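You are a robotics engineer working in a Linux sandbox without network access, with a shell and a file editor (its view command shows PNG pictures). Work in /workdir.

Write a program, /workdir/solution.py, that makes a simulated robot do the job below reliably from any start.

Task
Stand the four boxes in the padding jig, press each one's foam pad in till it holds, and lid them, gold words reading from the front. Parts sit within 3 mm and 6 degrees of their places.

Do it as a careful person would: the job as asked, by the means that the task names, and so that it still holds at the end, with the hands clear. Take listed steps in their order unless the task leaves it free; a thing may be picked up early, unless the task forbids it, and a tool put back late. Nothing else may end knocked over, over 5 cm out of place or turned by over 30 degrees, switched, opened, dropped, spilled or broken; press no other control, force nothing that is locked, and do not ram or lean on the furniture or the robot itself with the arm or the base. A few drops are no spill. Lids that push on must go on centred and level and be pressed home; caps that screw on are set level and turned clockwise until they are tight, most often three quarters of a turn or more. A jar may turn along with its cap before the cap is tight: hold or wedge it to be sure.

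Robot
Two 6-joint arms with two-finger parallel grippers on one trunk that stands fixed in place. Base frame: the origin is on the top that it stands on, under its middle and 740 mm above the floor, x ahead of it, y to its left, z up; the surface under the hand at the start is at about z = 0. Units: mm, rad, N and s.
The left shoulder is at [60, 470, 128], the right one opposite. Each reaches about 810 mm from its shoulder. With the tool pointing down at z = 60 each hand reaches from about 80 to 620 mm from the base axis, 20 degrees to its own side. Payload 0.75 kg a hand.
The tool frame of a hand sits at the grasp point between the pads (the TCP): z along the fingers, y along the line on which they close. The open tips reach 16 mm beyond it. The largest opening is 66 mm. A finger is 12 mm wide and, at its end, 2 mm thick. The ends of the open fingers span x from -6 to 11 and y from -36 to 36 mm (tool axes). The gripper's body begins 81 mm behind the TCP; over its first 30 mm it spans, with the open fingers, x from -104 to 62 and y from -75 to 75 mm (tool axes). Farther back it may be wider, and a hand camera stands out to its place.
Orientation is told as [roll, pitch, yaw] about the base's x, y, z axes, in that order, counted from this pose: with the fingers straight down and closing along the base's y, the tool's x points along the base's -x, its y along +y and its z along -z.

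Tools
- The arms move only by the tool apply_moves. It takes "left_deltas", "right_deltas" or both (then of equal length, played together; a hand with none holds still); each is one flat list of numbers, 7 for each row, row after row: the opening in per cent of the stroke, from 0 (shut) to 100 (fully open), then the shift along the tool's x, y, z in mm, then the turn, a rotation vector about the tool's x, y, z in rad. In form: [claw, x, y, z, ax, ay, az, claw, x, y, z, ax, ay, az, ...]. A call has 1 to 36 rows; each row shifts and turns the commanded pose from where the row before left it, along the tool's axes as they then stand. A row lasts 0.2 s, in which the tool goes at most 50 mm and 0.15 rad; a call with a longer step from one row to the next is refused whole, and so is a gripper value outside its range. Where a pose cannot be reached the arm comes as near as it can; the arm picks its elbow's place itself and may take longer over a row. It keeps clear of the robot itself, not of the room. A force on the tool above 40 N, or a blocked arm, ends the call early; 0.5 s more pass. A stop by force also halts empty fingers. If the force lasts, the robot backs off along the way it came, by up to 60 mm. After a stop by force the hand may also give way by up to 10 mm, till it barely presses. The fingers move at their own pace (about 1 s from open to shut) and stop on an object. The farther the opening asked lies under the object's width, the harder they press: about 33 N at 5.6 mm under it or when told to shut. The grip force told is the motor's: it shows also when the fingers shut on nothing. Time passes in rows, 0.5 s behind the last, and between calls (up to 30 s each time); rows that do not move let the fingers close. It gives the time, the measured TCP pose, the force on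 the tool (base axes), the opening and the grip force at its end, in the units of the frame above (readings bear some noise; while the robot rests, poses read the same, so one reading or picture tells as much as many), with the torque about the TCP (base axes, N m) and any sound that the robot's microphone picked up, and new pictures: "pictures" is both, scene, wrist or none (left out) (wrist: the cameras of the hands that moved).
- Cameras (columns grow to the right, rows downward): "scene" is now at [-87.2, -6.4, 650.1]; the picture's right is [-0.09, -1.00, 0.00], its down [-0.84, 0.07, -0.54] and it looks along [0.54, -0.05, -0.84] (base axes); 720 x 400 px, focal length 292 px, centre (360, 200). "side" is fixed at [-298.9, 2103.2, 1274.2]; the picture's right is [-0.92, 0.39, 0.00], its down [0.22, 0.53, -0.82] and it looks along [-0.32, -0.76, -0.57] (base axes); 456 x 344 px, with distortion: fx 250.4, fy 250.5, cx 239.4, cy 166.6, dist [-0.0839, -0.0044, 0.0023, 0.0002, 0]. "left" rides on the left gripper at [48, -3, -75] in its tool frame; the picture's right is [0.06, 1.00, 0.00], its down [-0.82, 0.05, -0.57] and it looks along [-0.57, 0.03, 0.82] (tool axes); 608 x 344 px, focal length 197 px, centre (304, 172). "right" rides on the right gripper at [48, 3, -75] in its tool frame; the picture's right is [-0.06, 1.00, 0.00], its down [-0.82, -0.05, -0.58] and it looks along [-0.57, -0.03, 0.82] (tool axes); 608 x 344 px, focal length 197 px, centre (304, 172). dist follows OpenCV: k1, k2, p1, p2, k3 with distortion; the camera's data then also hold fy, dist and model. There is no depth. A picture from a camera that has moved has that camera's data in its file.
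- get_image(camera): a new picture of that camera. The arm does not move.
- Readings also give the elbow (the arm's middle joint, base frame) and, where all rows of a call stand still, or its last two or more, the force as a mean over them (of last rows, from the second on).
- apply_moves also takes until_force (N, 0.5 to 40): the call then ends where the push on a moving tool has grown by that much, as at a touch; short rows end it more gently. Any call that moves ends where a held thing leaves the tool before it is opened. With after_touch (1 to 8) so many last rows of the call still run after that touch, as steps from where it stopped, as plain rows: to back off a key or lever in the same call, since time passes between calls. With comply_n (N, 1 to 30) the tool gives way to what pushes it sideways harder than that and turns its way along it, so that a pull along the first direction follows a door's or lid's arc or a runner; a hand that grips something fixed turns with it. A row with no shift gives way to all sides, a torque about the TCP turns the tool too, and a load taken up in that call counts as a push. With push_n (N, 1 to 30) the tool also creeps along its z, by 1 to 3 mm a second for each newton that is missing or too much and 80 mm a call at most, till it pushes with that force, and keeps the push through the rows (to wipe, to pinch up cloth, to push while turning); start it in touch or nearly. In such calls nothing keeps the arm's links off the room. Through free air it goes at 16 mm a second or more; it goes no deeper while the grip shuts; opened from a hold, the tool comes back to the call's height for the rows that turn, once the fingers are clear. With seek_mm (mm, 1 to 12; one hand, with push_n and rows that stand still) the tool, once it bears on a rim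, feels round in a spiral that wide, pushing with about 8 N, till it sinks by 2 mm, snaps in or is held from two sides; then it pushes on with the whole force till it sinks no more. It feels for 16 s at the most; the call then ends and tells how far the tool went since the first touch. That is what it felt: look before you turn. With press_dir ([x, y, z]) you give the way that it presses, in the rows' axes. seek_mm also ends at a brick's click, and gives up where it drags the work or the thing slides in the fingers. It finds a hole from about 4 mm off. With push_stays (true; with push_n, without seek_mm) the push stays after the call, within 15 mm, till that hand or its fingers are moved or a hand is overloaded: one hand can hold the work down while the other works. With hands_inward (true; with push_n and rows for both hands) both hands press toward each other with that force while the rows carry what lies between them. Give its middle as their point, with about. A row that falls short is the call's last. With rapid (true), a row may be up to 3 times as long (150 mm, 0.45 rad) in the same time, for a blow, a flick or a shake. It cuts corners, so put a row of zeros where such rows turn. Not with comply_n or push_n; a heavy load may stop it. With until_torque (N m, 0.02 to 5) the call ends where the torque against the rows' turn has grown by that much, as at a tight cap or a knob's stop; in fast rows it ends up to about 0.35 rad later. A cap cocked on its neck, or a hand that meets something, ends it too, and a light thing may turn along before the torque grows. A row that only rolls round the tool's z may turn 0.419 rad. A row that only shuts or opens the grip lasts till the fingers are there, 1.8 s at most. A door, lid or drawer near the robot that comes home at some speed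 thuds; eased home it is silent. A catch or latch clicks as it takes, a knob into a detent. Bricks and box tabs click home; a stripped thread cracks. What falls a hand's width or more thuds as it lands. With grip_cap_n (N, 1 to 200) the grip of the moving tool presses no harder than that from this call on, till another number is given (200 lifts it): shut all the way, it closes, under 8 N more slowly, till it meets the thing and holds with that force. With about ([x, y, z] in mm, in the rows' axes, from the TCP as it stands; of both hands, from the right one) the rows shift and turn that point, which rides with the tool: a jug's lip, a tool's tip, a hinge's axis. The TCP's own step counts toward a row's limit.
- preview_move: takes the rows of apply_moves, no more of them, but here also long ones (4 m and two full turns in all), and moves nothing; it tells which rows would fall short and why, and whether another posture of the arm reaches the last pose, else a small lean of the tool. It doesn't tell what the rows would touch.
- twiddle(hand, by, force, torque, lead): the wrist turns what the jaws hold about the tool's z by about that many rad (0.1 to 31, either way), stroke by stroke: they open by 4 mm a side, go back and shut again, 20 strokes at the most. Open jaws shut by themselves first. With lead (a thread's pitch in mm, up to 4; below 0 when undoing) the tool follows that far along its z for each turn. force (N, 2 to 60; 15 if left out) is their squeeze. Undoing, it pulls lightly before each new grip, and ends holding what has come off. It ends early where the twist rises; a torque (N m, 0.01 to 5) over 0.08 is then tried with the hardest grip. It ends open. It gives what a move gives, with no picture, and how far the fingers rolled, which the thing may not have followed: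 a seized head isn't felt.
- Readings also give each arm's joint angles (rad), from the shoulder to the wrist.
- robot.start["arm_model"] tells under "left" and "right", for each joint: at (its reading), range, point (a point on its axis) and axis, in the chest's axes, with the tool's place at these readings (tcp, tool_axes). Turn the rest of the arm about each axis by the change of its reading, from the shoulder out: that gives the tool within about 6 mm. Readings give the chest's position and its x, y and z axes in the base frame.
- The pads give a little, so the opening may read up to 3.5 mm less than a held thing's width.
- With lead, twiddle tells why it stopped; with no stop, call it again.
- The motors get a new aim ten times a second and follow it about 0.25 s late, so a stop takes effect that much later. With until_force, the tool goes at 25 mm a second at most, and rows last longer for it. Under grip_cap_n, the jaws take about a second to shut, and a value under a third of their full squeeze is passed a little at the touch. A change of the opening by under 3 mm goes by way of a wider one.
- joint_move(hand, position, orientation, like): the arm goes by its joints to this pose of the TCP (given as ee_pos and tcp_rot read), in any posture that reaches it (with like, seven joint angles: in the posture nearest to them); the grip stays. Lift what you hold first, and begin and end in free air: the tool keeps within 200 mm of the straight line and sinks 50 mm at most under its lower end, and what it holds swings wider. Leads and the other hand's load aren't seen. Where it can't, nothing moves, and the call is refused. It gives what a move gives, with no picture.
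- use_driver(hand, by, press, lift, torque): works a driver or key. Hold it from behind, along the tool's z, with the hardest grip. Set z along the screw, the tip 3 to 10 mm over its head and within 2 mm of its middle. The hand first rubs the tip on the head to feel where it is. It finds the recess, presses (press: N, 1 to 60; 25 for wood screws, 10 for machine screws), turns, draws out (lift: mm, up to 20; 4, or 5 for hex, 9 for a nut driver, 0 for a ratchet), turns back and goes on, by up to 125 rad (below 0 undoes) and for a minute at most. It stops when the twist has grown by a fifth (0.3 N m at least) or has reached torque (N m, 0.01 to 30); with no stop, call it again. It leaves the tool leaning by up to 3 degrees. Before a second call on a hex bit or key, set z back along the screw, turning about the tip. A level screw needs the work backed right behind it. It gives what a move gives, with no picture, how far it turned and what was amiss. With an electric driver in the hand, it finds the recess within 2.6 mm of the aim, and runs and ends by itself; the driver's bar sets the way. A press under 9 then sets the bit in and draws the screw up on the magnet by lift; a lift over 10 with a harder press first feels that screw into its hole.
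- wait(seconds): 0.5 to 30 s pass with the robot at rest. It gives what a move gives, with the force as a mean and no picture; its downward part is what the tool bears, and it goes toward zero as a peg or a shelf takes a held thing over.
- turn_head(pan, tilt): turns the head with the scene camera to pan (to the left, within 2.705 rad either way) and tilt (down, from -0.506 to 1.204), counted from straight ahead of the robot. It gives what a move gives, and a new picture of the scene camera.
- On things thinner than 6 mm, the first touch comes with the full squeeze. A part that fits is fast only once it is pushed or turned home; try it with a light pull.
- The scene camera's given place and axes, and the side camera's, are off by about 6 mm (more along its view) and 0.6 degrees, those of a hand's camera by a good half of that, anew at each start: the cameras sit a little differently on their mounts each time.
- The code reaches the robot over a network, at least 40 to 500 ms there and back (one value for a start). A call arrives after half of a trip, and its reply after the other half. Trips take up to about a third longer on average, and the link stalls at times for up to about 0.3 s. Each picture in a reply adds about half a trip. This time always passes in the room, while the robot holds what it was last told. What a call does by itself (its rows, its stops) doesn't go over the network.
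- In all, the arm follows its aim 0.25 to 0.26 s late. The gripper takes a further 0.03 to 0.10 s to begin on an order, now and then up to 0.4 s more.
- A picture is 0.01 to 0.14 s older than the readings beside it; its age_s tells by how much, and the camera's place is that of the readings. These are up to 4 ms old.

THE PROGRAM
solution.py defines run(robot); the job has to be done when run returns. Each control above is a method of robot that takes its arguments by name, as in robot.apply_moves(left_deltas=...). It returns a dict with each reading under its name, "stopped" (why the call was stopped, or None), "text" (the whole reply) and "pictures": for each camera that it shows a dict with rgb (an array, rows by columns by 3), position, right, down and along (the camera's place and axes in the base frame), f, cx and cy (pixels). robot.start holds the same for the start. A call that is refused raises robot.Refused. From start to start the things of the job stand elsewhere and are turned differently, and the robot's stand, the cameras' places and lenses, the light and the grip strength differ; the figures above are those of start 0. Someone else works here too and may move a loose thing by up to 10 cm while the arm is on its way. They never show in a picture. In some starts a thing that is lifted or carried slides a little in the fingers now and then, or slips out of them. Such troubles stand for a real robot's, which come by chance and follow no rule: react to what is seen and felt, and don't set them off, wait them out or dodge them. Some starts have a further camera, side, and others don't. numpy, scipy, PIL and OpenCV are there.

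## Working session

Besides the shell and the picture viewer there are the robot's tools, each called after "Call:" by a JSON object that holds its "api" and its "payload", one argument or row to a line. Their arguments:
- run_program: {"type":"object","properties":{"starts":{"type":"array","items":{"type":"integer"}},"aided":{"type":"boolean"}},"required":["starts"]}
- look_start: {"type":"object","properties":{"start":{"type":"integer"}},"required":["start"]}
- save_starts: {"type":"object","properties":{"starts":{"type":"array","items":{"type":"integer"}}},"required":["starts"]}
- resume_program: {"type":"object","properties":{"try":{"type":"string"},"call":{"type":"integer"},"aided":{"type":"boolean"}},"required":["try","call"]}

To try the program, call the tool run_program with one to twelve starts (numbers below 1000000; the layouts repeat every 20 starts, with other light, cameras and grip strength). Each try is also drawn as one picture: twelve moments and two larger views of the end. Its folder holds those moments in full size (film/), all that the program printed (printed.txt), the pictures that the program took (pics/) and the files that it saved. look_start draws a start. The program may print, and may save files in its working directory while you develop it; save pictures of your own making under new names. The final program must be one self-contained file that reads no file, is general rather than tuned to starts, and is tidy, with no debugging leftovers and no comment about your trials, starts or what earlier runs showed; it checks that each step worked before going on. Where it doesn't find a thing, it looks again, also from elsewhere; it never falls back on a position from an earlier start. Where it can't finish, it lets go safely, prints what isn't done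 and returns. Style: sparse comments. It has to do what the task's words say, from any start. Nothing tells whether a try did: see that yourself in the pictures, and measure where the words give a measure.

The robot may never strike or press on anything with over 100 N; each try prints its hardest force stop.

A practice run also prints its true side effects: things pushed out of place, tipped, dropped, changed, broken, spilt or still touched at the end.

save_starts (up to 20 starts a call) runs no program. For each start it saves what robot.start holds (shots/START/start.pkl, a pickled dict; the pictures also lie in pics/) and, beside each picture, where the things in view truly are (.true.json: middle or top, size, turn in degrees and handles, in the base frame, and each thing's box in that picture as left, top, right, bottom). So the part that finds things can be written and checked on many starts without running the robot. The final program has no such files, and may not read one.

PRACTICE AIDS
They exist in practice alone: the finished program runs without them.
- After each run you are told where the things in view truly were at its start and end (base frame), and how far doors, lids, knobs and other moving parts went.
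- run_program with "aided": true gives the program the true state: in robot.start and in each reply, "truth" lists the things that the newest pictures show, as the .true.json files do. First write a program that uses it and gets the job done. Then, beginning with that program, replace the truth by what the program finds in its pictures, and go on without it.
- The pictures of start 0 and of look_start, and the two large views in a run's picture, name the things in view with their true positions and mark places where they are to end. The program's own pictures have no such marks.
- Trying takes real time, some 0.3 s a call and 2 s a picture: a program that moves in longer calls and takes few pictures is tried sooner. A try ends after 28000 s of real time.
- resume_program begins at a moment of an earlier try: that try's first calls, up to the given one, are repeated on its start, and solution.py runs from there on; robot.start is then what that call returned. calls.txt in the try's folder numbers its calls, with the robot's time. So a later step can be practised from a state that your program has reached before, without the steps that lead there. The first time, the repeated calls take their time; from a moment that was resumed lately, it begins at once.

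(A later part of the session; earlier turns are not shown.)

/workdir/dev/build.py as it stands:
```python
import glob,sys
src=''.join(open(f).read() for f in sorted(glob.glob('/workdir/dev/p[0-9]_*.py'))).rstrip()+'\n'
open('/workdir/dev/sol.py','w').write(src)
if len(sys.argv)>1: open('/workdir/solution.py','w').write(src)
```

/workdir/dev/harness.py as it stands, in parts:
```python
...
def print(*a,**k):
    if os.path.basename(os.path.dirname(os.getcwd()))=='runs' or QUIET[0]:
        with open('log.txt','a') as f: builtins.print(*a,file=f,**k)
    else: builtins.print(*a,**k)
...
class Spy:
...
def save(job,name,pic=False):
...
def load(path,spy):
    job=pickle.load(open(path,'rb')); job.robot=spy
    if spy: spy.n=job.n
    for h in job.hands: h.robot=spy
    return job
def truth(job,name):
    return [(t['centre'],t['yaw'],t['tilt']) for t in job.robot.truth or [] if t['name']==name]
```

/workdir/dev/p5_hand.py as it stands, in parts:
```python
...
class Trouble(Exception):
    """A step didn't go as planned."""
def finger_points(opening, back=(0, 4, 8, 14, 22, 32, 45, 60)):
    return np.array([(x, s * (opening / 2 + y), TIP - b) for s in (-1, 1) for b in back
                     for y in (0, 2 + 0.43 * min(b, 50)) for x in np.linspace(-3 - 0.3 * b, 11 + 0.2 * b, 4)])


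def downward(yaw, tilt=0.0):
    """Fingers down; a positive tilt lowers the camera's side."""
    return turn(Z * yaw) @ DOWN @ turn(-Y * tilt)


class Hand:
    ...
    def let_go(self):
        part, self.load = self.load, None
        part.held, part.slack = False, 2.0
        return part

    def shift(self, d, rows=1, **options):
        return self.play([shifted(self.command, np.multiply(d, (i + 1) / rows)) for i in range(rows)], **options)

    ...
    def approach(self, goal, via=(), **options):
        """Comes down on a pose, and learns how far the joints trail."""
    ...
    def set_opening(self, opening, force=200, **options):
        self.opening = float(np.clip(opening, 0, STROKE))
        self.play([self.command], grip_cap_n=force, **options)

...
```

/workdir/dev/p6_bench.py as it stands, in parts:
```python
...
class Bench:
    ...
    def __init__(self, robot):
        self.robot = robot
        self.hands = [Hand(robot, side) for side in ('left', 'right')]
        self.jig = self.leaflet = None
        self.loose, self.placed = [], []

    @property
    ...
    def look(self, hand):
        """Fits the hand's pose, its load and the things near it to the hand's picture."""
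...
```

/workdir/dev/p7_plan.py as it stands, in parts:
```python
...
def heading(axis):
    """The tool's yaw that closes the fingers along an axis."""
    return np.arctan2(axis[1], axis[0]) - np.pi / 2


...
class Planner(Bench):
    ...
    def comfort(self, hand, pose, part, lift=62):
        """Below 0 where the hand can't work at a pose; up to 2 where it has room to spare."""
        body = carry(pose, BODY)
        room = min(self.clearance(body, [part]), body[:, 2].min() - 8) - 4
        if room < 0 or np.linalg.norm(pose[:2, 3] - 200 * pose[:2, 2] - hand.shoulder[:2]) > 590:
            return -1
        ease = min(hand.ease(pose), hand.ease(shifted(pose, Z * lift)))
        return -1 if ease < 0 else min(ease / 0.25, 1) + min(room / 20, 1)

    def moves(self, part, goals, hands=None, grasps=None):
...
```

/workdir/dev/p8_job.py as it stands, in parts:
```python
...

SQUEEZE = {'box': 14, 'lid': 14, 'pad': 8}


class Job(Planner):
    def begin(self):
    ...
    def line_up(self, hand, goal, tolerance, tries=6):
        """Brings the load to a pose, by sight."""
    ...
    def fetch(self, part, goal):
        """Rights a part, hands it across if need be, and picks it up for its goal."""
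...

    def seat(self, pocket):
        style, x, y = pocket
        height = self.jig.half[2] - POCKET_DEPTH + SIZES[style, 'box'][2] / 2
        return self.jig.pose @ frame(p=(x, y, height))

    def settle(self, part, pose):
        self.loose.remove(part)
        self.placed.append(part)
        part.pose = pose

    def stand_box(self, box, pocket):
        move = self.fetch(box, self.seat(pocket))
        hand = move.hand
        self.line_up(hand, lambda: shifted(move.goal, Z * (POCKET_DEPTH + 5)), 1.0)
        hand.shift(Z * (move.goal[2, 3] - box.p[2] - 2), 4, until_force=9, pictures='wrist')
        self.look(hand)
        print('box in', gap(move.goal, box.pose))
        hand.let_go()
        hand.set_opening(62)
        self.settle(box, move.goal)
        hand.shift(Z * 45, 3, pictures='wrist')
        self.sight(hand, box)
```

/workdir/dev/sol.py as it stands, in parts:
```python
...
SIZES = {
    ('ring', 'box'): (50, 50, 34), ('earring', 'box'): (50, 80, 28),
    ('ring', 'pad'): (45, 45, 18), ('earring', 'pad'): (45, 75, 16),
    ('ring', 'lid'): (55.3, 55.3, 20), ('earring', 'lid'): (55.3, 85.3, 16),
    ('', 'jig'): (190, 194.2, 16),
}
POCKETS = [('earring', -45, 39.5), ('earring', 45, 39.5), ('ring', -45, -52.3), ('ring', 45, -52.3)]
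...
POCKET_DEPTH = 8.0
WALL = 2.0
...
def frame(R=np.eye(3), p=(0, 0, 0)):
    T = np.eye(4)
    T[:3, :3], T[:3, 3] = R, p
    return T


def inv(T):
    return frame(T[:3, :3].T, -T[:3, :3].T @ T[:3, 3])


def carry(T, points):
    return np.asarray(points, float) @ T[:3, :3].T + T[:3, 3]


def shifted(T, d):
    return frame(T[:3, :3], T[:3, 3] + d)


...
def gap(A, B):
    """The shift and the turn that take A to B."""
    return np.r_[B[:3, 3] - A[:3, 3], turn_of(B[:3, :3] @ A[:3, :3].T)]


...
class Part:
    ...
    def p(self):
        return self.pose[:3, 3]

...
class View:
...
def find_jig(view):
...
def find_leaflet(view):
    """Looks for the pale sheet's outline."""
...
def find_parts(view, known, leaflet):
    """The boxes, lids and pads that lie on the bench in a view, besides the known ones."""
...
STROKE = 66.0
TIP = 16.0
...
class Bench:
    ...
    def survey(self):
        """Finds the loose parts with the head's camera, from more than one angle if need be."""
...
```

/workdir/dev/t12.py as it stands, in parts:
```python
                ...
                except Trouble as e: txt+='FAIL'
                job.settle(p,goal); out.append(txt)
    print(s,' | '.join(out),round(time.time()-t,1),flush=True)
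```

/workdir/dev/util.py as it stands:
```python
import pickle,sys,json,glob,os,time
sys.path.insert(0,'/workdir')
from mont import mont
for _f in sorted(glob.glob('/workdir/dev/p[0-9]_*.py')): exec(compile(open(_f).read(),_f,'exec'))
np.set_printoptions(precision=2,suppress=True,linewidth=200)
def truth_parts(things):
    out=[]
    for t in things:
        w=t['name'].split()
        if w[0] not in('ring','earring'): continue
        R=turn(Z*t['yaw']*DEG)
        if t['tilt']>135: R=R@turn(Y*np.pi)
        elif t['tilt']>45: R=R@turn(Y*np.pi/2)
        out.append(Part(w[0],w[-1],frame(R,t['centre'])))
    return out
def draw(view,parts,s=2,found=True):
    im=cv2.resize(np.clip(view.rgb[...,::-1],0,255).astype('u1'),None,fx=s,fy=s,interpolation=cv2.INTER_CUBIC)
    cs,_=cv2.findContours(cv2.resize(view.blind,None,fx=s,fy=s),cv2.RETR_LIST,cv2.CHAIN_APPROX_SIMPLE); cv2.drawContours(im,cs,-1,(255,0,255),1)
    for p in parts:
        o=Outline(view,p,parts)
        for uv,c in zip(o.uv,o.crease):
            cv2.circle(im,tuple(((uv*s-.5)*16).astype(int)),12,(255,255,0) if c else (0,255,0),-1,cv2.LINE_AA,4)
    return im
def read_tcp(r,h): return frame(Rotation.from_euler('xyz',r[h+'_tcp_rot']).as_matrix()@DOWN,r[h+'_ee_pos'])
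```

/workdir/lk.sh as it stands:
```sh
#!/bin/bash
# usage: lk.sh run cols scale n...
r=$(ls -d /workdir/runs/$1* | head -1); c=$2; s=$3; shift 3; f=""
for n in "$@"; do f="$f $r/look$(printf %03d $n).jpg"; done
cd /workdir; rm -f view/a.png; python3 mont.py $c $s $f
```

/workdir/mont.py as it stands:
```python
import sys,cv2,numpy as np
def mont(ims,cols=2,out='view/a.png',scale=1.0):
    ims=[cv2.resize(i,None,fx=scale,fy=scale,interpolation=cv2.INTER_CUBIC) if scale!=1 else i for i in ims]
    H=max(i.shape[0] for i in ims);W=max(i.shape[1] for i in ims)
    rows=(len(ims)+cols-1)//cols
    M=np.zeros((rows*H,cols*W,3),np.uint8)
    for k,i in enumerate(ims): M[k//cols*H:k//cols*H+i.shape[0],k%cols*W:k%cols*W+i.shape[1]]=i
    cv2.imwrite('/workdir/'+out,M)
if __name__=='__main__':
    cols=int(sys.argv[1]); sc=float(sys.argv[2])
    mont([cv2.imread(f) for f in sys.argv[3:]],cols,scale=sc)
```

View /workdir/start0/pics/000_scene.png

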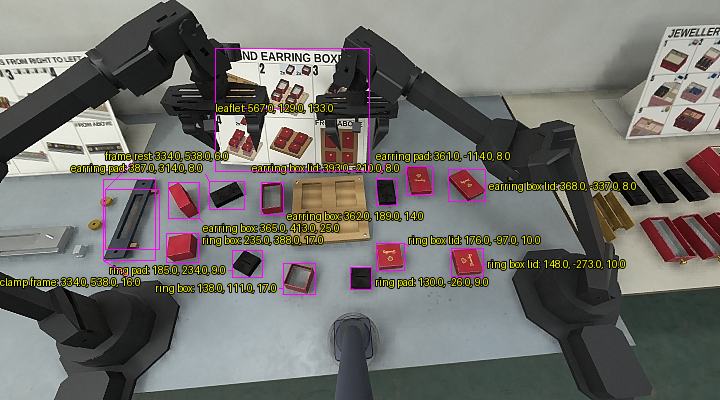

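```bash
cd /workdir; rm dev/p7_job.py; python3 - <<'E'
import re
s=open('dev/p8_job.py').read()
i=s.index('    def seat(self, pocket):')
s=s[:i]+'''    def seat(self, pocket):
        style, x, y = pocket
        height = self.jig.half[2] - POCKET_DEPTH + SIZES[style, 'box'][2] / 2
        return self.jig.pose @ frame(p=(x, y, height))

    def home(self, part, pocket):
        """Where a part is to end."""
        if part.kind == 'box':
            return self.seat(pocket)
        box = self.filled[pocket, 'box']
        return box.pose @ frame(p=Z * (WALL + part.half[2] - box.half[2] if part.kind == 'pad' else
                                       WALL - part.half[2] + box.half[2]))

    def settle(self, part, pocket):
        part.pose = self.home(part, pocket)
        self.loose.remove(part)
        self.filled[pocket, part.kind] = part

    def insert(self, part, pocket):
        move = self.fetch(part, self.home(part, pocket))
        hand = move.hand
        twist = inv(self.home(part, pocket)) @ move.goal
        host = self.filled.get((pocket, 'box'), self.jig)
        mouth = host.p[2] + host.half[2]

        def hover():
            pose = self.home(part, pocket) @ twist
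            return shifted(pose, Z * (mouth + 4 + part.half[2] - pose[2, 3]))

        miss = self.line_up(hand, hover, TOLERANCE[part.kind])
        print('lined', part, miss)
        bottom = part.p[2] - part.half[2]
        tips = carry(hand.pose, finger_points(hand.width))[:, 2].min()
        drop = min(tips - mouth - 2.5, 20) if part.kind == 'pad' else part.p[2] - self.home(part, pocket)[2, 3] + 2
        hand.shift(-Z * drop, 4, until_force=9, pictures='wrist')
        self.look(hand)
        print('in', part, gap(self.home(part, pocket) @ twist, part.pose), 'depth', mouth - part.p[2] + part.half[2])
        hand.let_go()
        hand.set_opening(abs(hand.grip[1, :3]) @ part.size + 10)
        self.settle(part, pocket)
        hand.shift(Z * 40, 3, pictures='wrist')
        self.look(hand)
        return hand

    def press(self, hand, part, host):
        hand.set_opening(0, 10)
        R = downward(heading(hand.pose[:3, 1]))
        top = part.p[2] + part.half[2]
        hand.approach(frame(R, (*host.p[:2], max(top, host.p[2] + host.half[2]) + TIP + 8)) @ frame(p=-4 * X))
        hand.heard = ''
        hand.shift(Z * (top + TIP - hand.pose[2, 3] - 8), 6, until_force=11)
        print('pressed', part, 'tip over top', hand.pose[2, 3] - TIP - top, hand.heard)
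        hand.shift(Z * 45, 3)
        hand.set_opening(STROKE, pictures='wrist')
        self.look(hand)

    def steps(self):
        pockets = sorted(POCKETS, key=lambda pocket: (pocket[0] != 'ring', self.seat(pocket)[1, 3]))
        return [(pocket, kind) for kind in ('box', 'pad', 'lid') for pocket in pockets
                if (pocket, kind) not in self.filled]

    def step(self):
        pocket, kind = self.steps()[0]
        parts = [part for part in self.loose if (part.style, part.kind) == (pocket[0], kind)]
        if not parts:
            raise Trouble(f'no {pocket[0]} {kind} was found')
        part = min(parts, key=lambda part: part.p[1])
        hand = self.insert(part, pocket)
        if kind != 'box':
            self.press(hand, part, self.filled[pocket, 'box'])
'''
s=s.replace("SQUEEZE = {'box': 14, 'lid': 14, 'pad': 8}","SQUEEZE = {'box': 14, 'lid': 14, 'pad': 8}\nTOLERANCE = {'box': 1.0, 'lid': 0.6, 'pad': 0.8}")
open('dev/p8_job.py','w').write(s)
s=open('dev/p6_bench.py').read()
s=s.replace("""        self.loose, self.placed = [], []
""","""        self.loose, self.filled = [], {}

    @property
    def placed(self):
        return list(self.filled.values())
""")
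open('dev/p6_bench.py','w').write(s)
s=open('dev/p7_plan.py').read()
s=s.replace("""        if room < 0 or np.linalg.norm(pose[:2, 3] - 200 * pose[:2, 2] - hand.shoulder[:2]) > 590:
            return -1
""","""        if room < 0 or np.linalg.norm(pose[:2, 3] - 200 * pose[:2, 2] - hand.shoulder[:2]) > 590:
            return -1
        if np.linalg.norm(pose[:2, 3] - hand.shoulder[:2]) < 182:
            return -1
""")
open('dev/p7_plan.py','w').write(s)
s=open('dev/t12.py').read()
s=s.replace("job.settle(p,goal);","p.pose=goal; job.loose.remove(p); job.filled[k,kind]=p;")
open('dev/t12.py','w').write(s)
E
python3 dev/build.py; cd dev; python3 t12.py
cat > /workdir/solution.py <<'E'
import sys; sys.path.insert(0,'/workdir/dev')
from harness import *
def run(robot):
    spy=Spy(robot); job=Job(spy)
    try:
        job.begin(); save(job,'s0')
        while job.steps():
            k=job.steps()[0]; print('STEP',k,'t',job.hands[0].reply.get('t'))
            job.step(); p=job.filled[k]
            print('TRUTH',truth(job,f'{p.style} {"box lid" if p.kind=="lid" else p.kind}'),'mine',p.p)
            save(job,f's{len(job.filled)}')
    except Exception: print(traceback.format_exc())
E
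```

```text
0 rb:L | rb:tl tl L | eb:L | eb:tl L | rp:L | rp:L | ep:R | ep:L | rl:R | rl:L | el:R | el:rr L 6.5
1 rb:R | rb:tl tl L | eb:rl R | eb:tl L | rp:R | rp:L | ep:R | ep:L | rl:FAIL | rl:R | el:R | el:R 3.8
2 rb:R | rb:tl tl L | eb:rl R | eb:tl L | rp:R | rp:L | ep:R | ep:L | rl:FAIL | rl:R | el:R | el:R 2.9
3 rb:R | rb:tl tl L | eb:rl R | eb:tl L | rp:R | rp:L | ep:R(3.0) | ep:L | rl:R | rl:R | el:R | el:R 3.4
4 rb:R | rb:tl tl L | eb:rl R | eb:tl L | rp:R | rp:L | ep:R | ep:L | rl:R | rl:R | el:R | el:R 3.8
5 rb:L | rb:tl tl L | eb:L | eb:tl L | rp:R | rp:L | ep:R | ep:L | rl:R | rl:L | el:R | el:FAIL 3.3
6 rb:rl R | rb:tl tl L | eb:rl R | eb:tl rl R | rp:R | rp:L | ep:R | ep:rl R | rl:R | rl:R | el:R | el:R 5.5
7 rb:rl R | rb:tl tl L | eb:rl R | eb:tl L | rp:R | rp:L | ep:R | ep:L | rl:R | rl:R | el:R | el:R 3.4
8 rb:L | rb:tl rl tl L | eb:L | eb:tl L | rp:R | rp:L | ep:R(2.8) | ep:L | rl:R | rl:rr L | el:R | el:rr L 3.4
9 rb:L | rb:tl tl L | eb:L | eb:tl L | rp:R | rp:L | ep:R | ep:L | rl:R | rl:rr L | el:R | el:rr L 4.7
10 rb:L | rb:tl tl L | eb:L | eb:tl L | rp:R | rp:L | ep:R | ep:L | rl:R | rl:rr L | el:R | el:rr L 4.6
11 rb:L | rb:tl tl L | eb:L | eb:tl L | rp:R | rp:L | ep:R | ep:L | rl:R | rl:rr L | el:R | el:rr L 3.6
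12 rb:R | rb:tl tl L | eb:rl R | eb:tl L | rp:R | rp:L | ep:R | ep:L | rl:R | rl:R | el:R | el:rr L 3.5
13 rb:L | rb:tl tl L | eb:L | eb:tl L | rp:L | rp:L | ep:R | ep:L | rl:R | rl:rr L | el:R | el:rr L 4.6
14 rb:R | rb:tl tl L | eb:rl R | eb:tl L | rp:R | rp:L | ep:R | ep:L | rl:R | rl:R | el:R | el:R 4.2
15 rb:R | rb:tl tl L | eb:rl R | eb:tl L | rp:R | rp:L | ep:R | ep:L | rl:FAIL | rl:R | el:R | el:R 2.5
16 rb:rl R | rb:tl tl L | eb:rl R | eb:tl L | rp:R | rp:L | ep:R(3.0) | ep:L | rl:R | rl:R | el:R | el:R 4.3
17 rb:R | rb:tl tl L | eb:rl R | eb:tl L | rp:R | rp:L | ep:R | ep:L | rl:FAIL | rl:R | el:R | el:R 4.5
18 rb:L | rb:cr cr FAIL | eb:L | eb:tl L | rp:R | rp:L | ep:R | ep:L | rl:FAIL | rl:R | el:R | el:rr L 1.8
19 rb:L | rb:cl cr cr FAIL | eb:L | eb:tl L | rp:L | rp:L | ep:R | ep:L | rl:R | rl:R | el:R | el:rr L 1.9
```

```bash
cd /workdir; cat runs/014*/log.txt | grep -v '^  #' | tail -30; cd dev; cat > t14.py <<'E'
from harness import *
import json
from util import truth_parts
for s in range(20):
    S=pickle.load(open(f'/workdir/shots/{s}/start.pkl','rb'))
    class R: start=S
    job=Job(R); v=View(S['pictures']['scene']); job.jig=find_jig(v); job.leaflet=find_leaflet(v)
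    f=f'/workdir/shots/{s}/pics/000_scene.true.json'; d=json.load(open(f)) if os.path.exists(f) else []; d=d if isinstance(d,list) else d.get('things')
    job.loose=[Part(p.style,p.kind,p.pose) for p in truth_parts(d)] or find_parts(v,[job.jig],job.leaflet)
    print(s,[(h.side[0],str(p),p.p[:2].round(),round(np.linalg.norm(p.p[:2]-h.shoulder[:2]))) for h in job.hands for p in job.loose if np.linalg.norm(p.p[:2]-h.shoulder[:2])<215], job.hands[0].shoulder, job.hands[1].shoulder)
print(job.hands[0].chain.limits, job.hands[0].chain.points, job.hands[0].chain.axes,job.hands[0].chain.at)
E
python3 t14.py
```

```text
mast -180 121.0 15 0.52 8 row 8 (row 8: the arm would meet the robot's body; short by 111.0 mm and
mast -135 94.0 33 0.53 6 row 6 (row 6: the arm would meet the robot's body; short by 84.0 mm and 
mast -90 103.0 28 0.53 5 row 5 (row 5: the arm would meet the robot's body; short by 93.0 mm and 
mast -45 96.0 34 0.53 5 row 5 (row 5: the arm would meet the robot's body; short by 86.0 mm and 
mast 0 79.0 21 0.53 5 row 5 (row 5: the arm would meet the robot's body; short by 69.0 mm and 
mast 45 95.0 33 0.53 5 row 5 (row 5: the arm would meet the robot's body; short by 85.0 mm and 
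mast 90 103.0 28 -0.17 5 row 5 (row 5: the arm would meet the robot's body; short by 93.0 mm and 
mast 135 97.0 34 0.45 9 row 9 (row 9: the arm would meet the robot's body; short by 87.0 mm and 
mast -180 97.0 34 0.67 8 row 8 (row 8: the arm would meet the robot's body; short by 87.0 mm and 
mast -135 123.0 17 0.65 6 row 6 (row 6: the arm would meet the robot's body; short by 113.0 mm and
mast -90 94.0 33 0.68 5 row 5 (row 5: the arm would meet the robot's body; short by 84.0 mm and 
mast -45 105.0 30 0.66 4 row 4 (row 4: the arm would meet the robot's body; short by 95.0 mm and 
mast 0 97.0 34 0.67 4 row 4 (row 4: the arm would meet the robot's body; short by 87.0 mm and 
mast 45 89.0 30 0.54 4 row 4 (row 4: the arm would meet the robot's body; short by 79.0 mm and 
mast 90 122.0 52 -1 5 row 5 (row 5: joint 6 at its end (1 is at the shoulder); short by 112.0 
mast 135 106.0 31 0.49 9 row 9 (row 9: the arm would meet the robot's body; short by 96.0 mm and 
base -180 178.0 102 0.28 8 row 8 (row 8: the arm would meet the robot's body; short by 168.0 mm and
base -135 178.0 103 0.28 6 row 6 (row 6: the arm would meet the robot's body; short by 168.0 mm and
base -90 175.0 101 0.28 5 row 5 (row 5: the arm would meet the robot's body; short by 165.0 mm and
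base -45 137.0 75 0.16 4 row 4 (row 4: the arm would meet the robot's body; short by 127.0 mm and
base 0 178.0 104 0.28 4 row 4 (row 4: the arm would meet the robot's body; short by 168.0 mm and
base 45 178.0 103 0.28 4 row 4 (row 4: the arm would meet the robot's body; short by 168.0 mm and
base 90 173.0 98 0.27 5 row 5 (row 5: the arm would meet the robot's body; short by 163.0 mm and
0 [('l', 'ring box', array([235., 388.]), 193)] [ 59.71 469.82 127.9 ] [  60.09 -470.18  127.9 ]
1 [('r', 'ring lid', array([ 227., -434.]), 170)] [ 60.01 469.82 128.1 ] [  60.39 -470.18  128.1 ]
2 [('r', 'ring lid', array([ 186., -312.]), 202), ('r', 'ring lid', array([ 219., -427.]), 165)] [ 60.  470.1 128.2] [  60.  -469.9  128.2]
3 [] [ 59.61 470.02 127.9 ] [  59.99 -469.98  127.9 ]
4 [('r', 'ring lid', array([ 201., -327.]), 201)] [ 59.91 470.12 128.1 ] [  60.29 -469.88  128.1 ]
5 [('l', 'ring box', array([161., 316.]), 184), ('r', 'ring lid', array([ 221., -332.]), 212)] [ 59.71 469.92 127.9 ] [  60.09 -470.08  127.9 ]
6 [('r', 'ring lid', array([ 269., -422.]), 214)] [ 59.81 469.92 128.1 ] [  60.19 -470.08  128.1 ]
7 [] [ 59.71 470.02 127.9 ] [  60.09 -469.98  127.9 ]
8 [] [ 59.71 469.82 128.  ] [  60.09 -470.18  128.  ]
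9 [('r', 'ring lid', array([ 195., -306.]), 212)] [ 59.91 470.02 127.8 ] [  60.29 -469.98  127.8 ]
10 [] [ 60.  469.9 128.2] [  60.  -470.1  128.2]
11 [('l', 'ring pad', array([218., 340.]), 204)] [ 59.9 470.  128. ] [  59.9 -470.   128. ]
12 [] [ 60.  469.8 127.9] [  60.  -470.2  127.9]
13 [('l', 'ring box', array([241., 397.]), 195), ('r', 'ring lid', array([ 155., -292.]), 202)] [ 59.81 470.02 127.9 ] [  60.19 -469.98  127.9 ]
14 [('r', 'ring lid', array([ 158., -314.]), 184)] [ 60.1 469.9 128. ] [  60.1 -470.1  128. ]
15 [('l', 'ring box', array([176., 295.]), 210), ('r', 'ring lid', array([ 222., -433.]), 166)] [ 59.81 470.22 128.  ] [  60.19 -469.78  128.  ]
16 [('r', 'ring lid', array([ 220., -353.]), 198)] [ 59.91 470.12 128.2 ] [  60.29 -469.88  128.2 ]
17 [('r', 'ring lid', array([ 131., -315.]), 170)] [ 59.81 470.22 127.9 ] [  60.19 -469.78  127.9 ]
18 [('l', 'ring box', array([120., 321.]), 161), ('r', 'ring lid', array([ 131., -326.]), 160)] [ 59.71 470.12 127.9 ] [  60.09 -469.88  127.9 ]
19 [('l', 'ring box', array([188., 401.]), 145), ('l', 'ring pad', array([126., 274.]), 207)] [ 60.  470.  127.9] [  60.  -470.   127.9]
[[-3.05  3.05]
 [-1.82  1.22]
 [ 0.03  3.11]
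 [-3.05  3.05]
 [-1.83  2.2 ]
 [-3.05  3.05]] [[ 60.  470.  -48. ]
 [ 60.  470.    0. ]
 [132.5 428.1 294.2]
 [305.5 328.1 287.7]
 [392.  278.1 284.4]
 [390.8 278.8 179.7]] [[ 0.    0.   -1.  ]
 [ 0.5   0.87  0.  ]
 [ 0.5   0.87  0.  ]
 [-0.87  0.5   0.03]
 [ 0.5   0.87  0.  ]
 [ 0.01 -0.01  1.  ]] [ 0.52  0.08  1.52 -0.    1.55  0.52]
```

Call:
{"api": "run_program", "payload": {
  "starts": [0],
  "aided": true
}}

```text
start 0: the program ran to its end; ended at 72 s after 24 calls; force stops 0; side effects: none; picture: runs/015_start0/film.png
truly, at the start (base frame, mm): ring box middle [138.0, 111.0, 17.0], turned -109.0 degrees; ring box lid middle [176.0, -97.0, 10.0], turned 91.0 degrees; ring box middle [235.0, 388.0, 17.0], turned -81.0 degrees; ring box lid middle [148.0, -273.0, 10.0], turned 0.0 degrees; earring box middle [362.0, 189.0, 14.0], turned -86.0 degrees; earring box lid middle [393.0, -210.0, 8.0], turned -91.0 degrees; earring box middle [365.0, 413.0, 25.0], turned 113.0 degrees; earring box lid middle [368.0, -337.0, 8.0], turned 115.0 degrees; ring pad middle [185.0, 234.0, 9.0], turned -121.0 degrees; ring pad middle [130.0, -26.0, 9.0], turned -97.0 degrees; earring pad middle [387.0, 314.0, 8.0], turned 30.0 degrees; earring pad middle [361.0, -114.0, 8.0], turned -91.0 degrees; leaflet middle [567.0, 129.0, 133.0], turned -98.0 degrees; clamp frame middle [334.0, 538.0, 16.0], turned 0.0 degrees; frame rest middle [334.0, 538.0, 6.0], turned -90.0 degrees
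truly, at the end (base frame, mm): ring box middle [269.0, -5.0, 26.0], turned -89.0 degrees; ring box lid middle [176.0, -97.0, 10.0], turned 91.0 degrees; ring box middle [214.0, 374.0, 17.0], turned 96.0 degrees; ring box lid middle [148.0, -273.0, 10.0], turned 0.0 degrees; earring box middle [362.0, 189.0, 14.0], turned -86.0 degrees; earring box lid middle [393.0, -210.0, 8.0], turned -91.0 degrees; earring box middle [365.0, 413.0, 25.0], turned 113.0 degrees; earring box lid middle [368.0, -337.0, 8.0], turned 115.0 degrees; ring pad middle [185.0, 234.0, 9.0], turned -121.0 degrees; ring pad middle [130.0, -26.0, 9.0], turned -97.0 degrees; earring pad middle [387.0, 314.0, 8.0], turned 30.0 degrees; earring pad middle [361.0, -114.0, 8.0], turned -91.0 degrees; clamp frame middle [334.0, 538.0, 16.0], turned 0.0 degrees; frame rest middle [334.0, 538.0, 6.0], turned -90.0 degrees; spacer middle [249.0, 630.0, 11.0], turned -86.0 degrees; thumb nut middle [319.0, 625.0, 7.0], turned 90.0 degrees
```

```bash
cd /workdir; cat runs/015*/log.txt | cut -c1-260
```

```text
  #1 left {'grip_cap_n': 200} pos [302.7, 182.8, 274.9] F [-1.0, 1.0, -1.0] w 66.0 0.0  
  #4 right {'grip_cap_n': 200} pos [351.7, -34.8, 211.8] F [0.4, 1.4, -0.1] w 66.0 0.1  
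saved s0 at call 7
STEP (('ring', 45, -52.3), 'box') t 6.7
  look#8 l  at [119.61 103.67  97.43] d [-9.79 -1.63  4.43] [ 0.82  0.48 -3.85] | jig:0.99/155 rbox:0.86/117 rpad:1.00/85
  look#9 l  at [128.34 107.04  58.97] d [-0.48  0.05 -0.23] [-0.16  0.1  -0.06] | jig:0.98/152 rbox:0.86/134 ebox:0.32/34 rpad:1.00/35 rpad:1.00/66
  #10 left {'until_force': 14} pos [138.8, 109.6, 29.4] F [0.4, -0.8, 1.9] w 66.0 0.0  
  #11 left {'grip_cap_n': 14} pos [138.7, 109.8, 28.1] F [-0.2, -0.2, 3.0] w 48.5 12.3  
  look#12 l  at [125.67 114.04  49.56] d [-0.44  0.04 -0.06] [-0.05 -0.02 -0.02] | jig:0.97/133 rbox*:0.82/109 rpad:1.00/33 rpad:1.00/62 | grip [ 1.3   0.06 15.72] [ 0.01 -0.81 -0.05]
  look#13 l  at [258.85  -6.42  60.87] d [ 0.96  0.83 -2.06] [ 0.08 -0.34  0.19] | jig:1.00/221 rbox*:0.86/109 | grip [ 1.32 -0.03 15.36] [ 0.01 -0.55 -0.05]
  look#14 l  at [259.14  -7.75  51.45] d [-0.21 -0.19 -0.13] [0.03 0.02 0.03] | jig:1.00/209 rbox*:0.88/109 | grip [ 1.35 -0.06 15.32] [ 0.01 -0.59 -0.04]
lined ring box [-0.54  0.07  0.86 -0.   -0.   -0.  ]
  #15 left {'until_force': 9} pos [270.1, -5.1, 37.1] F [0.4, 1.1, 4.8] w 48.5 11.8  
  look#15 l  at [258.88  -7.56  39.81] d [0.12 0.04 0.07] [-0.06  0.02 -0.  ] | jig:0.99/211 rbox*:0.79/111 | grip [ 1.93  0.11 15.08] [0.01 0.52 0.05]
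in ring box [-0.28  0.27 -0.25 -0.    0.02  0.  ] depth 8.251787142795123
  #16 left {'grip_cap_n': 200} pos [269.6, -4.9, 35.8] F [0.8, -0.3, 1.4] w 60.5 0.1  
  look#17 l  at [256.86  -3.93  55.94] d [ 0.2   0.25 -0.07] [-0.01 -0.04  0.12] | jig:1.00/229 rbox:0.88/99
TRUTH [([269.0, -5.0, 26.0], -89.0, 0), ([235.0, 388.0, 17.0], -81.0, 180)] mine [256.74  -7.63  25.  ]
saved s1 at call 17
STEP (('ring', -45, -52.3), 'box') t 48.5
  look#18 l  at [226.55 378.18  93.03] d [-1.77 -2.52  0.14] [1.14 0.37 0.1 ] | jig:1.00/12 rbox:1.00/98 ebox:0.74/102 ebox:0.96/25 epad:1.00/31 rpad:0.24/25
  look#19 l  at [226.92 358.14  88.48] d [-0.94 -1.6  -2.8 ] [0.56 0.03 0.01] | rbox:1.00/94 ebox:0.74/147 ebox:1.00/28 rpad:0.57/58
  look#20 l  at [227.59 361.01  58.52] d [0.43 0.46 0.28] [-0.29  0.07 -0.  ] | rbox:1.00/100 ebox:0.61/130 rpad:0.21/35
  #21 left {'until_force': 14} pos [236.2, 366.3, 22.5] F [1.0, -0.8, 2.3] w 66.0 0.0  
  #22 left {'grip_cap_n': 14} pos [236.0, 366.4, 22.2] F [0.2, -1.7, 5.1] w 48.5 11.2  
  look#23 l  at [225.59 364.07  47.72] d [ 1.42  1.25 -1.22] [ 0.27 -0.29 -0.09] | rbox*:1.00/77 ebox:0.62/113 rpad:1.00/18 | grip [15.78  0.12 18.84] [ -0.01 -26.5   -0.05]
  #24 left {} pos [235.6, 364.5, 106.8] F [-0.7, -0.9, 0.3] w 25.1 0.0 STOP stopped in row 11 (left hand): the held thing left the tool; the commanded pose is now the measured one 
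Traceback (most recent call last):
  File "solution.py", line 9, in run
    job.step(); p=job.filled[k]
    ~~~~~~~~^^
  File "/workdir/dev/sol.py", line 1358, in step
    hand = self.insert(part, pocket)
  File "/workdir/dev/sol.py", line 1310, in insert
    move = self.fetch(part, self.home(part, pocket))
  File "/workdir/dev/sol.py", line 1287, in fetch
    self.set_down(move, move.goal if rest is None else rest)
    ~~~~~~~~~~~~~^^^^^^^^^^^^^^^^^^^^^^^^^^^^^^^^^^^^^^^^^^^
  File "/workdir/dev/sol.py", line 1263, in set_down
    self.travel(hand, shifted(move.goal, 16 * Z) @ inv(hand.grip), pictures='wrist')
    ~~~~~~~~~~~^^^^^^^^^^^^^^^^^^^^^^^^^^^^^^^^^^^^^^^^^^^^^^^^^^^^^^^^^^^^^^^^^^^^^
  File "/workdir/dev/sol.py", line 934, in travel
    hand.approach(goal, via, **options)
    ~~~~~~~~~~~~~^^^^^^^^^^^^^^^^^^^^^^
  File "/workdir/dev/sol.py", line 824, in approach
    if not self.play(orders, **options):
           ~~~~~~~~~^^^^^^^^^^^^^^^^^^^
  File "/workdir/dev/sol.py", line 788, in play
    raise Trouble(f'the {self.let_go()} slipped out of the fingers')
sol.Trouble: the ring box slipped out of the fingers
```

View /workdir/runs/015_start0/film.png

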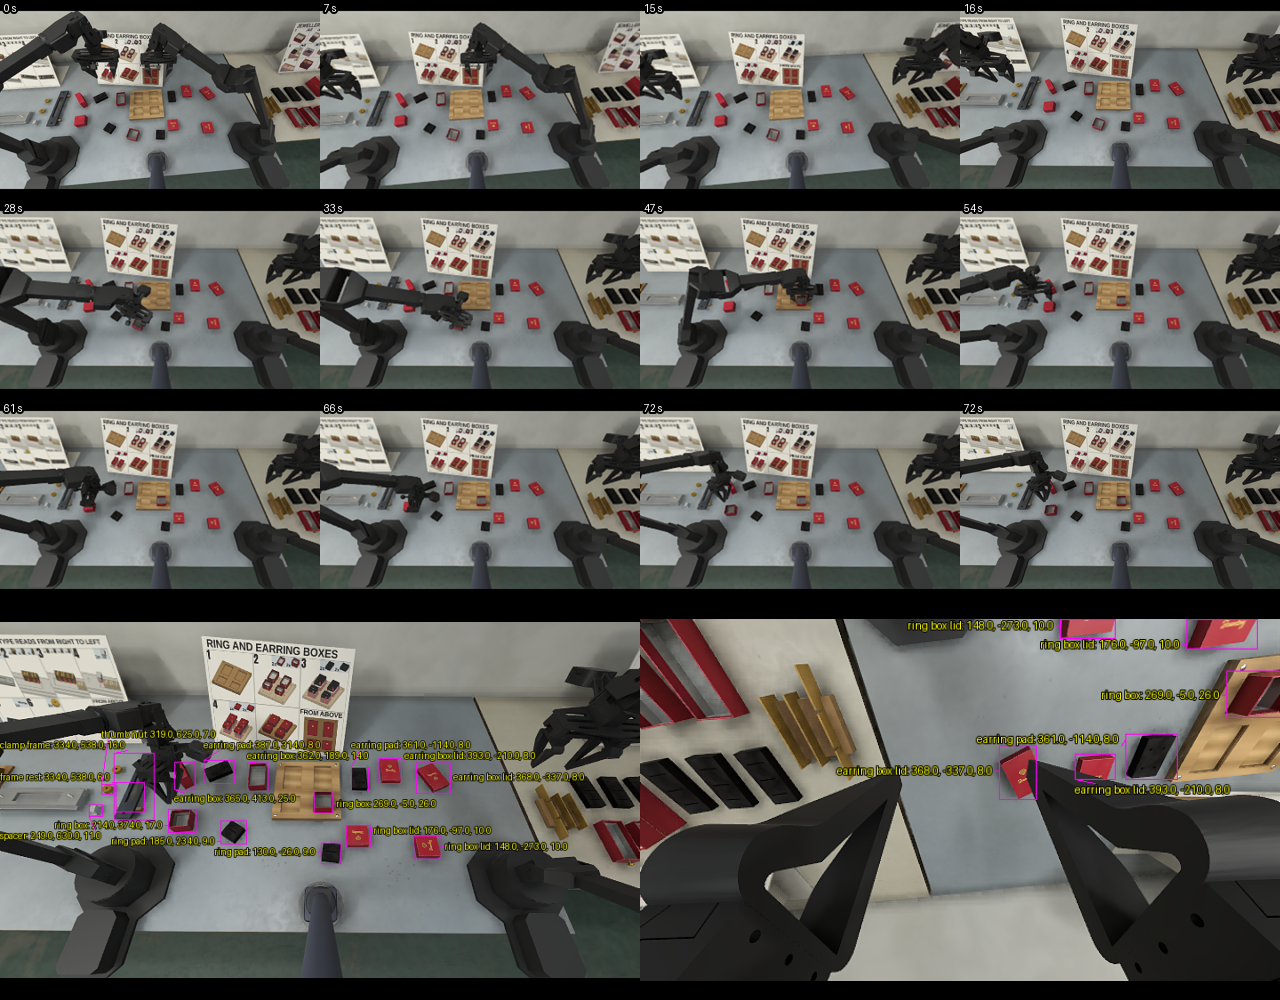

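```bash
cd /workdir; ./lk.sh 015 2 0.75 18 19 20 23; cat runs/015*/calls.txt | cut -c1-200 | tail -8; ls runs/015*/
```

```text
17 48.5 s apply_moves
18 53.8 s apply_moves
19 60.6 s apply_moves
20 63.5 s apply_moves
21 65.8 s apply_moves
22 67.6 s apply_moves
23 69.0 s apply_moves
24 72.2 s apply_moves
calls.txt
film
film.png
log.txt
look008.jpg
look008.pkl
look009.jpg
look009.pkl
look012.jpg
look012.pkl
look013.jpg
look013.pkl
look014.jpg
look014.pkl
look015.jpg
look015.pkl
look017.jpg
look017.pkl
look018.jpg
look018.pkl
look019.jpg
look019.pkl
look020.jpg
look020.pkl
look023.jpg
look023.pkl
pics
printed.txt
s0.pkl
s1.pkl
solution.py
```

View /workdir/view/a.png

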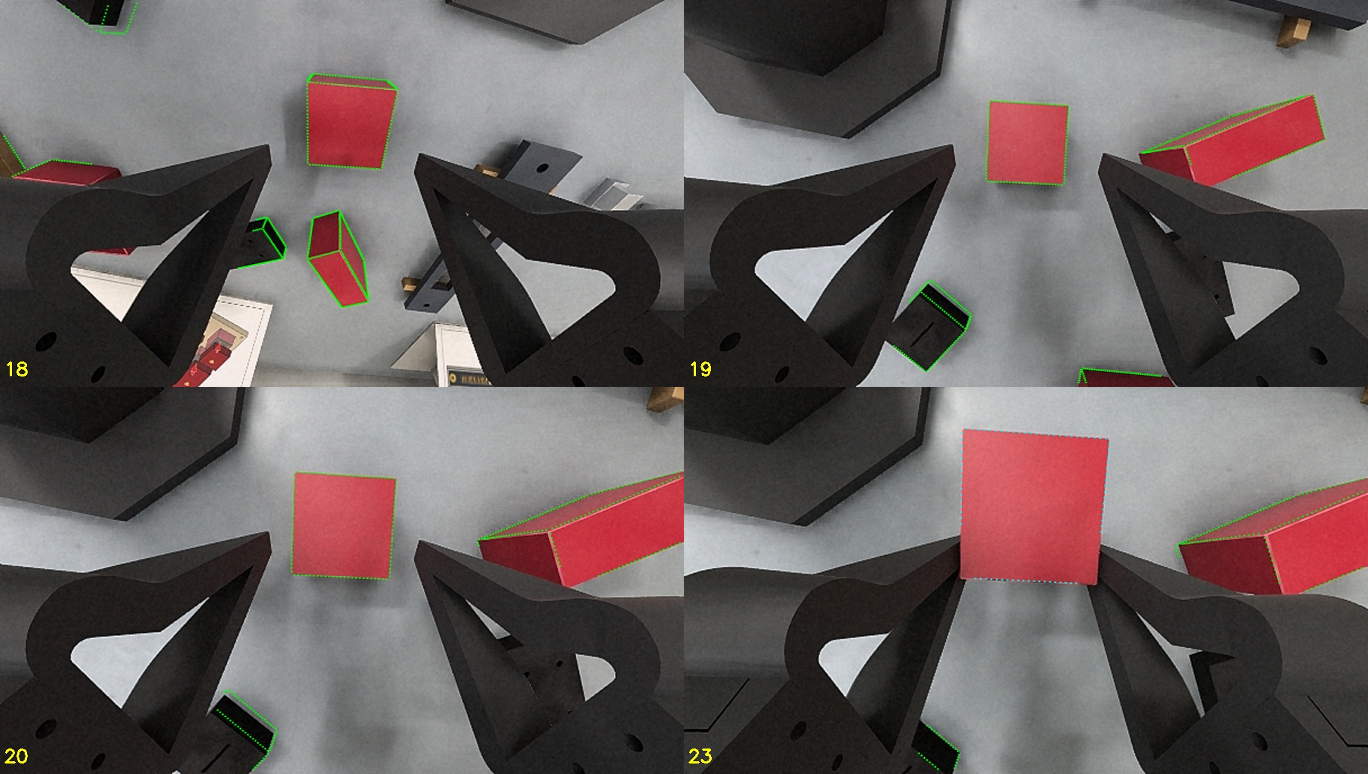

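```bash
cd /workdir; cat >> dev/p8_job.py <<'E'

    def recover(self):
        for hand in self.hands:
            if not hand.parked:
                hand.set_opening(STROKE)
        self.survey()
E
python3 dev/build.py
cat > /workdir/solution.py <<'E'
import sys; sys.path.insert(0,'/workdir/dev')
from harness import *
def run(robot):
    spy=Spy(robot); job=Job(spy); n=0
    try:
        job.begin(); save(job,'s0')
        while job.steps() and n<6:
            k=job.steps()[0]; print('STEP',k,'t',job.hands[0].reply.get('t'))
            try: job.step()
            except Trouble as e:
                n+=1; print('TROUBLE',e); job.recover(); print([(str(p),p.p.round(),p.R[2,2].round(1)) for p in job.loose]); continue
            p=job.filled[k]
            print('TRUTH',truth(job,f'{p.style} {"box lid" if p.kind=="lid" else p.kind}'),'mine',p.p)
            save(job,f's{len(job.filled)}')
    except Exception: print(traceback.format_exc())
E
```

```text
(no output)
```

Call:
{"api": "run_program", "payload": {
  "starts": [0],
  "aided": true
}}

```text
start 0: the program ran to its end; ended at 463 s after 155 calls; force stops 0; side effects: none; picture: runs/016_start0/film.png
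truly, at the start (base frame, mm): ring box middle [138.0, 111.0, 17.0], turned -109.0 degrees; ring box lid middle [176.0, -97.0, 10.0], turned 91.0 degrees; ring box middle [235.0, 388.0, 17.0], turned -81.0 degrees; ring box lid middle [148.0, -273.0, 10.0], turned 0.0 degrees; earring box middle [362.0, 189.0, 14.0], turned -86.0 degrees; earring box lid middle [393.0, -210.0, 8.0], turned -91.0 degrees; earring box middle [365.0, 413.0, 25.0], turned 113.0 degrees; earring box lid middle [368.0, -337.0, 8.0], turned 115.0 degrees; ring pad middle [185.0, 234.0, 9.0], turned -121.0 degrees; ring pad middle [130.0, -26.0, 9.0], turned -97.0 degrees; earring pad middle [387.0, 314.0, 8.0], turned 30.0 degrees; earring pad middle [361.0, -114.0, 8.0], turned -91.0 degrees; leaflet middle [567.0, 129.0, 133.0], turned -98.0 degrees; clamp frame middle [334.0, 538.0, 16.0], turned 0.0 degrees; frame rest middle [334.0, 538.0, 6.0], turned -90.0 degrees
truly, at the end (base frame, mm): ring box middle [268.0, -5.0, 26.0], turned -90.0 degrees; ring box lid middle [176.0, -97.0, 10.0], turned 91.0 degrees; ring box middle [268.0, 86.0, 26.0], turned 0.0 degrees; ring box lid middle [148.0, -273.0, 10.0], turned 0.0 degrees; earring box middle [361.0, -5.0, 23.0], turned -90.0 degrees; earring box lid middle [393.0, -210.0, 8.0], turned -91.0 degrees; earring box middle [360.0, 84.0, 23.0], turned 90.0 degrees; earring box lid middle [368.0, -337.0, 8.0], turned 115.0 degrees; ring pad middle [268.0, 86.0, 20.0], turned 91.0 degrees; ring pad middle [268.0, -5.0, 20.0], turned -89.0 degrees; earring pad middle [387.0, 314.0, 8.0], turned 30.0 degrees; earring pad middle [361.0, -114.0, 8.0], turned -91.0 degrees; clamp frame middle [334.0, 538.0, 16.0], turned 0.0 degrees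; frame rest middle [334.0, 538.0, 6.0], turned -90.0 degrees; spacer middle [249.0, 630.0, 11.0], turned -86.0 degrees; long divider middle [249.0, -633.0, 19.0], turned 0.0 degrees
```

```bash
cd /workdir; cat runs/016*/log.txt | grep -v 'look#' | grep -v "grip_cap\|saved" | cut -c1-220
```

```text
STEP (('ring', 45, -52.3), 'box') t 6.7
  #10 left {'until_force': 14} pos [138.7, 109.1, 29.3] F [0.3, -0.6, 2.0] w 66.0 0.1  
lined ring box [ 0.12  0.6   2.06 -0.   -0.   -0.  ]
  #15 left {'until_force': 9} pos [269.5, -6.1, 37.1] F [0.5, 0.3, 2.5] w 48.3 11.9  
in ring box [-0.35 -0.52 -0.77  0.    0.01  0.  ] depth 8.768288988467525
TRUTH [([268.0, -5.0, 26.0], -90.0, 0), ([235.0, 388.0, 17.0], -81.0, 180)] mine [255.62  -7.99  25.  ]
STEP (('ring', -45, -52.3), 'box') t 46.1
  #21 left {'until_force': 14} pos [235.6, 366.6, 22.3] F [0.8, -1.2, 1.4] w 66.0 0.1  
  #25 left {'until_force': 7} pos [264.2, 343.3, 45.5] F [0.4, 2.6, 7.3] w 48.5 11.4  
  #31 left {'until_force': 14} pos [268.9, 314.6, 33.6] F [-0.9, -0.2, 0.8] w 66.0 0.1  
  #35 left {'until_force': 7} pos [151.5, 102.5, 42.3] F [0.0, -0.2, 1.4] w 48.3 12.6  
  #41 left {'until_force': 14} pos [143.1, 95.1, 28.3] F [0.6, -1.1, 0.4] w 66.0 0.1  
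lined ring box [-0.63  0.48  0.68 -0.    0.    0.  ]
  #47 left {'until_force': 9} pos [270.3, 85.4, 37.2] F [0.3, -1.0, -0.3] w 48.3 12.7  
in ring box [-0.38  0.34 -0.51  0.    0.   -0.  ] depth 8.512485700946186
TRUTH [([268.0, -5.0, 26.0], -90.0, 0), ([268.0, 86.0, 26.0], 0.0, 0)] mine [256.9   82.69  25.  ]
STEP (('earring', 45, 39.5), 'box') t 145.1
TROUBLE the earring box is not where it was
[('ring lid', array([ 136., -272.,   10.]), np.float64(1.0)), ('earring lid', array([ 352., -335.,    8.]), np.float64(1.0)), ('ring lid', array([165., -97.,  10.]), np.float64(1.0)), ('earring lid', array([ 379., -209.,
STEP (('earring', 45, 39.5), 'box') t 163.7
  #57 left {'until_force': 14} pos [283.9, 234.8, 28.6] F [0.3, -0.5, 1.4] w 66.0 0.1  
lined earring box [ 0.51  0.3   2.48 -0.   -0.    0.  ]
  #62 left {'until_force': 9} pos [357.1, -6.3, 34.5] F [0.3, 1.1, 3.7] w 48.3 11.7  
in earring box [-0.49 -0.57 -0.69  0.    0.   -0.  ] depth 8.689963358401585
TRUTH [([361.0, -5.0, 23.0], -90.0, 0), ([365.0, 413.0, 25.0], 113.0, 90)] mine [347.97  -8.87  22.  ]
STEP (('earring', -45, 39.5), 'box') t 196.4
  #68 left {'until_force': 14} pos [365.3, 413.9, 49.1] F [0.2, -0.8, 1.7] w 42.1 0.0  
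  #72 left {'until_force': 7} pos [319.0, 231.5, 42.9] F [1.2, -0.4, 5.2] w 24.8 11.2  
TROUBLE the earring box is not where it was
[('ring lid', array([ 136., -272.,   10.]), np.float64(1.0)), ('earring lid', array([ 352., -335.,    8.]), np.float64(1.0)), ('ring lid', array([165., -97.,  10.]), np.float64(1.0)), ('earring lid', array([ 379., -209.,
STEP (('earring', -45, 39.5), 'box') t 237.2
  #82 left {'until_force': 14} pos [272.9, 241.3, 30.5] F [0.2, -0.5, 1.5] w 66.0 0.1  
  #85 left {} pos [278.0, 224.2, 95.0] F [0.6, -2.0, -0.8] w 22.3 0.0 STOP stopped in row 10 (left hand): the held thing left the tool; the commanded pose is now the measured one 
TROUBLE the earring box slipped out of the fingers
[('ring lid', array([ 136., -272.,   10.]), np.float64(1.0)), ('earring lid', array([ 352., -335.,    8.]), np.float64(1.0)), ('ring lid', array([165., -97.,  10.]), np.float64(1.0)), ('earring lid', array([ 379., -209.,
STEP (('earring', -45, 39.5), 'box') t 263.9
  #92 left {'until_force': 14} pos [262.6, 246.3, 30.6] F [0.2, -0.9, 1.0] w 65.5 0.1  
lined earring box [ 0.08  0.94  0.21 -0.   -0.01 -0.  ]
  #99 left {'until_force': 9} pos [359.8, 84.0, 43.0] F [0.5, -0.7, 1.5] w 48.3 12.6  
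in earring box [-0.36 -0.66 -1.23  0.    0.01  0.  ] depth 9.22935622280674
TRUTH [([361.0, -5.0, 23.0], -90.0, 0), ([360.0, 84.0, 23.0], 90.0, 0)] mine [349.43  80.54  22.  ]
STEP (('ring', 45, -52.3), 'pad') t 302.2
marks ring pad 0.75
  #104 left {'until_force': 14} pos [130.1, -26.9, 24.8] F [0.3, -0.9, 1.5] w 59.1 0.0  
lined ring pad [ 0.24 -0.19 -0.06 -0.    0.   -0.  ]
  #111 left {'until_force': 9} pos [268.1, -7.6, 57.7] F [0.9, 0.3, 2.7] w 44.4 9.4  
in ring pad [ 0.43 -0.46 24.15  0.    0.02  0.  ] depth 7.852967613673961
  #116 left {'until_force': 11} pos [270.9, -7.0, 42.8] F [1.3, -1.1, 3.2] w 0.0 14.0 STOP stopped in row 6 (left hand): the force on the tool changed by as much as was asked; the commanded pose now lies on the row's lin
pressed ring pad tip over top 1.892129774423875 snap
TRUTH [([185.0, 234.0, 9.0], -121.0, 0), ([268.0, -5.0, 20.0], -89.0, 0)] mine [256.07  -7.04  19.  ]
STEP (('ring', -45, -52.3), 'pad') t 348.4
marks ring pad 0.68
  #123 left {'until_force': 14} pos [181.1, 234.6, 24.8] F [0.4, 0.3, 0.9] w 59.1 0.1  
lined ring pad [-0.05  0.08  0.41 -0.    0.    0.  ]
  #134 left {'until_force': 9} pos [270.9, 86.1, 58.4] F [1.1, -1.0, 1.1] w 44.4 8.3  
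in ring pad [ 0.21 -0.22 25.44  0.    0.   -0.  ] depth 6.559280810787868
  #139 left {'until_force': 11} pos [271.9, 84.5, 43.5] F [0.7, -0.7, 4.7] w 0.0 10.7 STOP stopped in row 6 (left hand): the force on the tool changed by as much as was asked; the commanded pose now lies on the row's lin
pressed ring pad tip over top 1.9191269601280219 snap
TRUTH [([268.0, 86.0, 20.0], 91.0, 0), ([268.0, -5.0, 20.0], -89.0, 0)] mine [256.3  83.6  19. ]
STEP (('earring', 45, 39.5), 'pad') t 413.3
TROUBLE the earring pad is not where it was
[('ring lid', array([ 136., -272.,   10.]), np.float64(1.0)), ('earring lid', array([ 352., -335.,    8.]), np.float64(1.0)), ('ring lid', array([165., -97.,  10.]), np.float64(1.0)), ('earring lid', array([ 379., -209.,
STEP (('earring', 45, 39.5), 'pad') t 419.9
TROUBLE the earring pad is not where it was
[('ring lid', array([ 136., -272.,   10.]), np.float64(1.0)), ('earring lid', array([ 352., -335.,    8.]), np.float64(1.0)), ('ring lid', array([165., -97.,  10.]), np.float64(1.0)), ('earring lid', array([ 379., -209.,
STEP (('earring', 45, 39.5), 'pad') t 419.9
TROUBLE the earring pad is not where it was
[('ring lid', array([ 136., -272.,   10.]), np.float64(1.0)), ('earring lid', array([ 351., -335.,    8.]), np.float64(1.0)), ('ring lid', array([165., -97.,  10.]), np.float64(1.0)), ('earring lid', array([ 379., -209.,
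```

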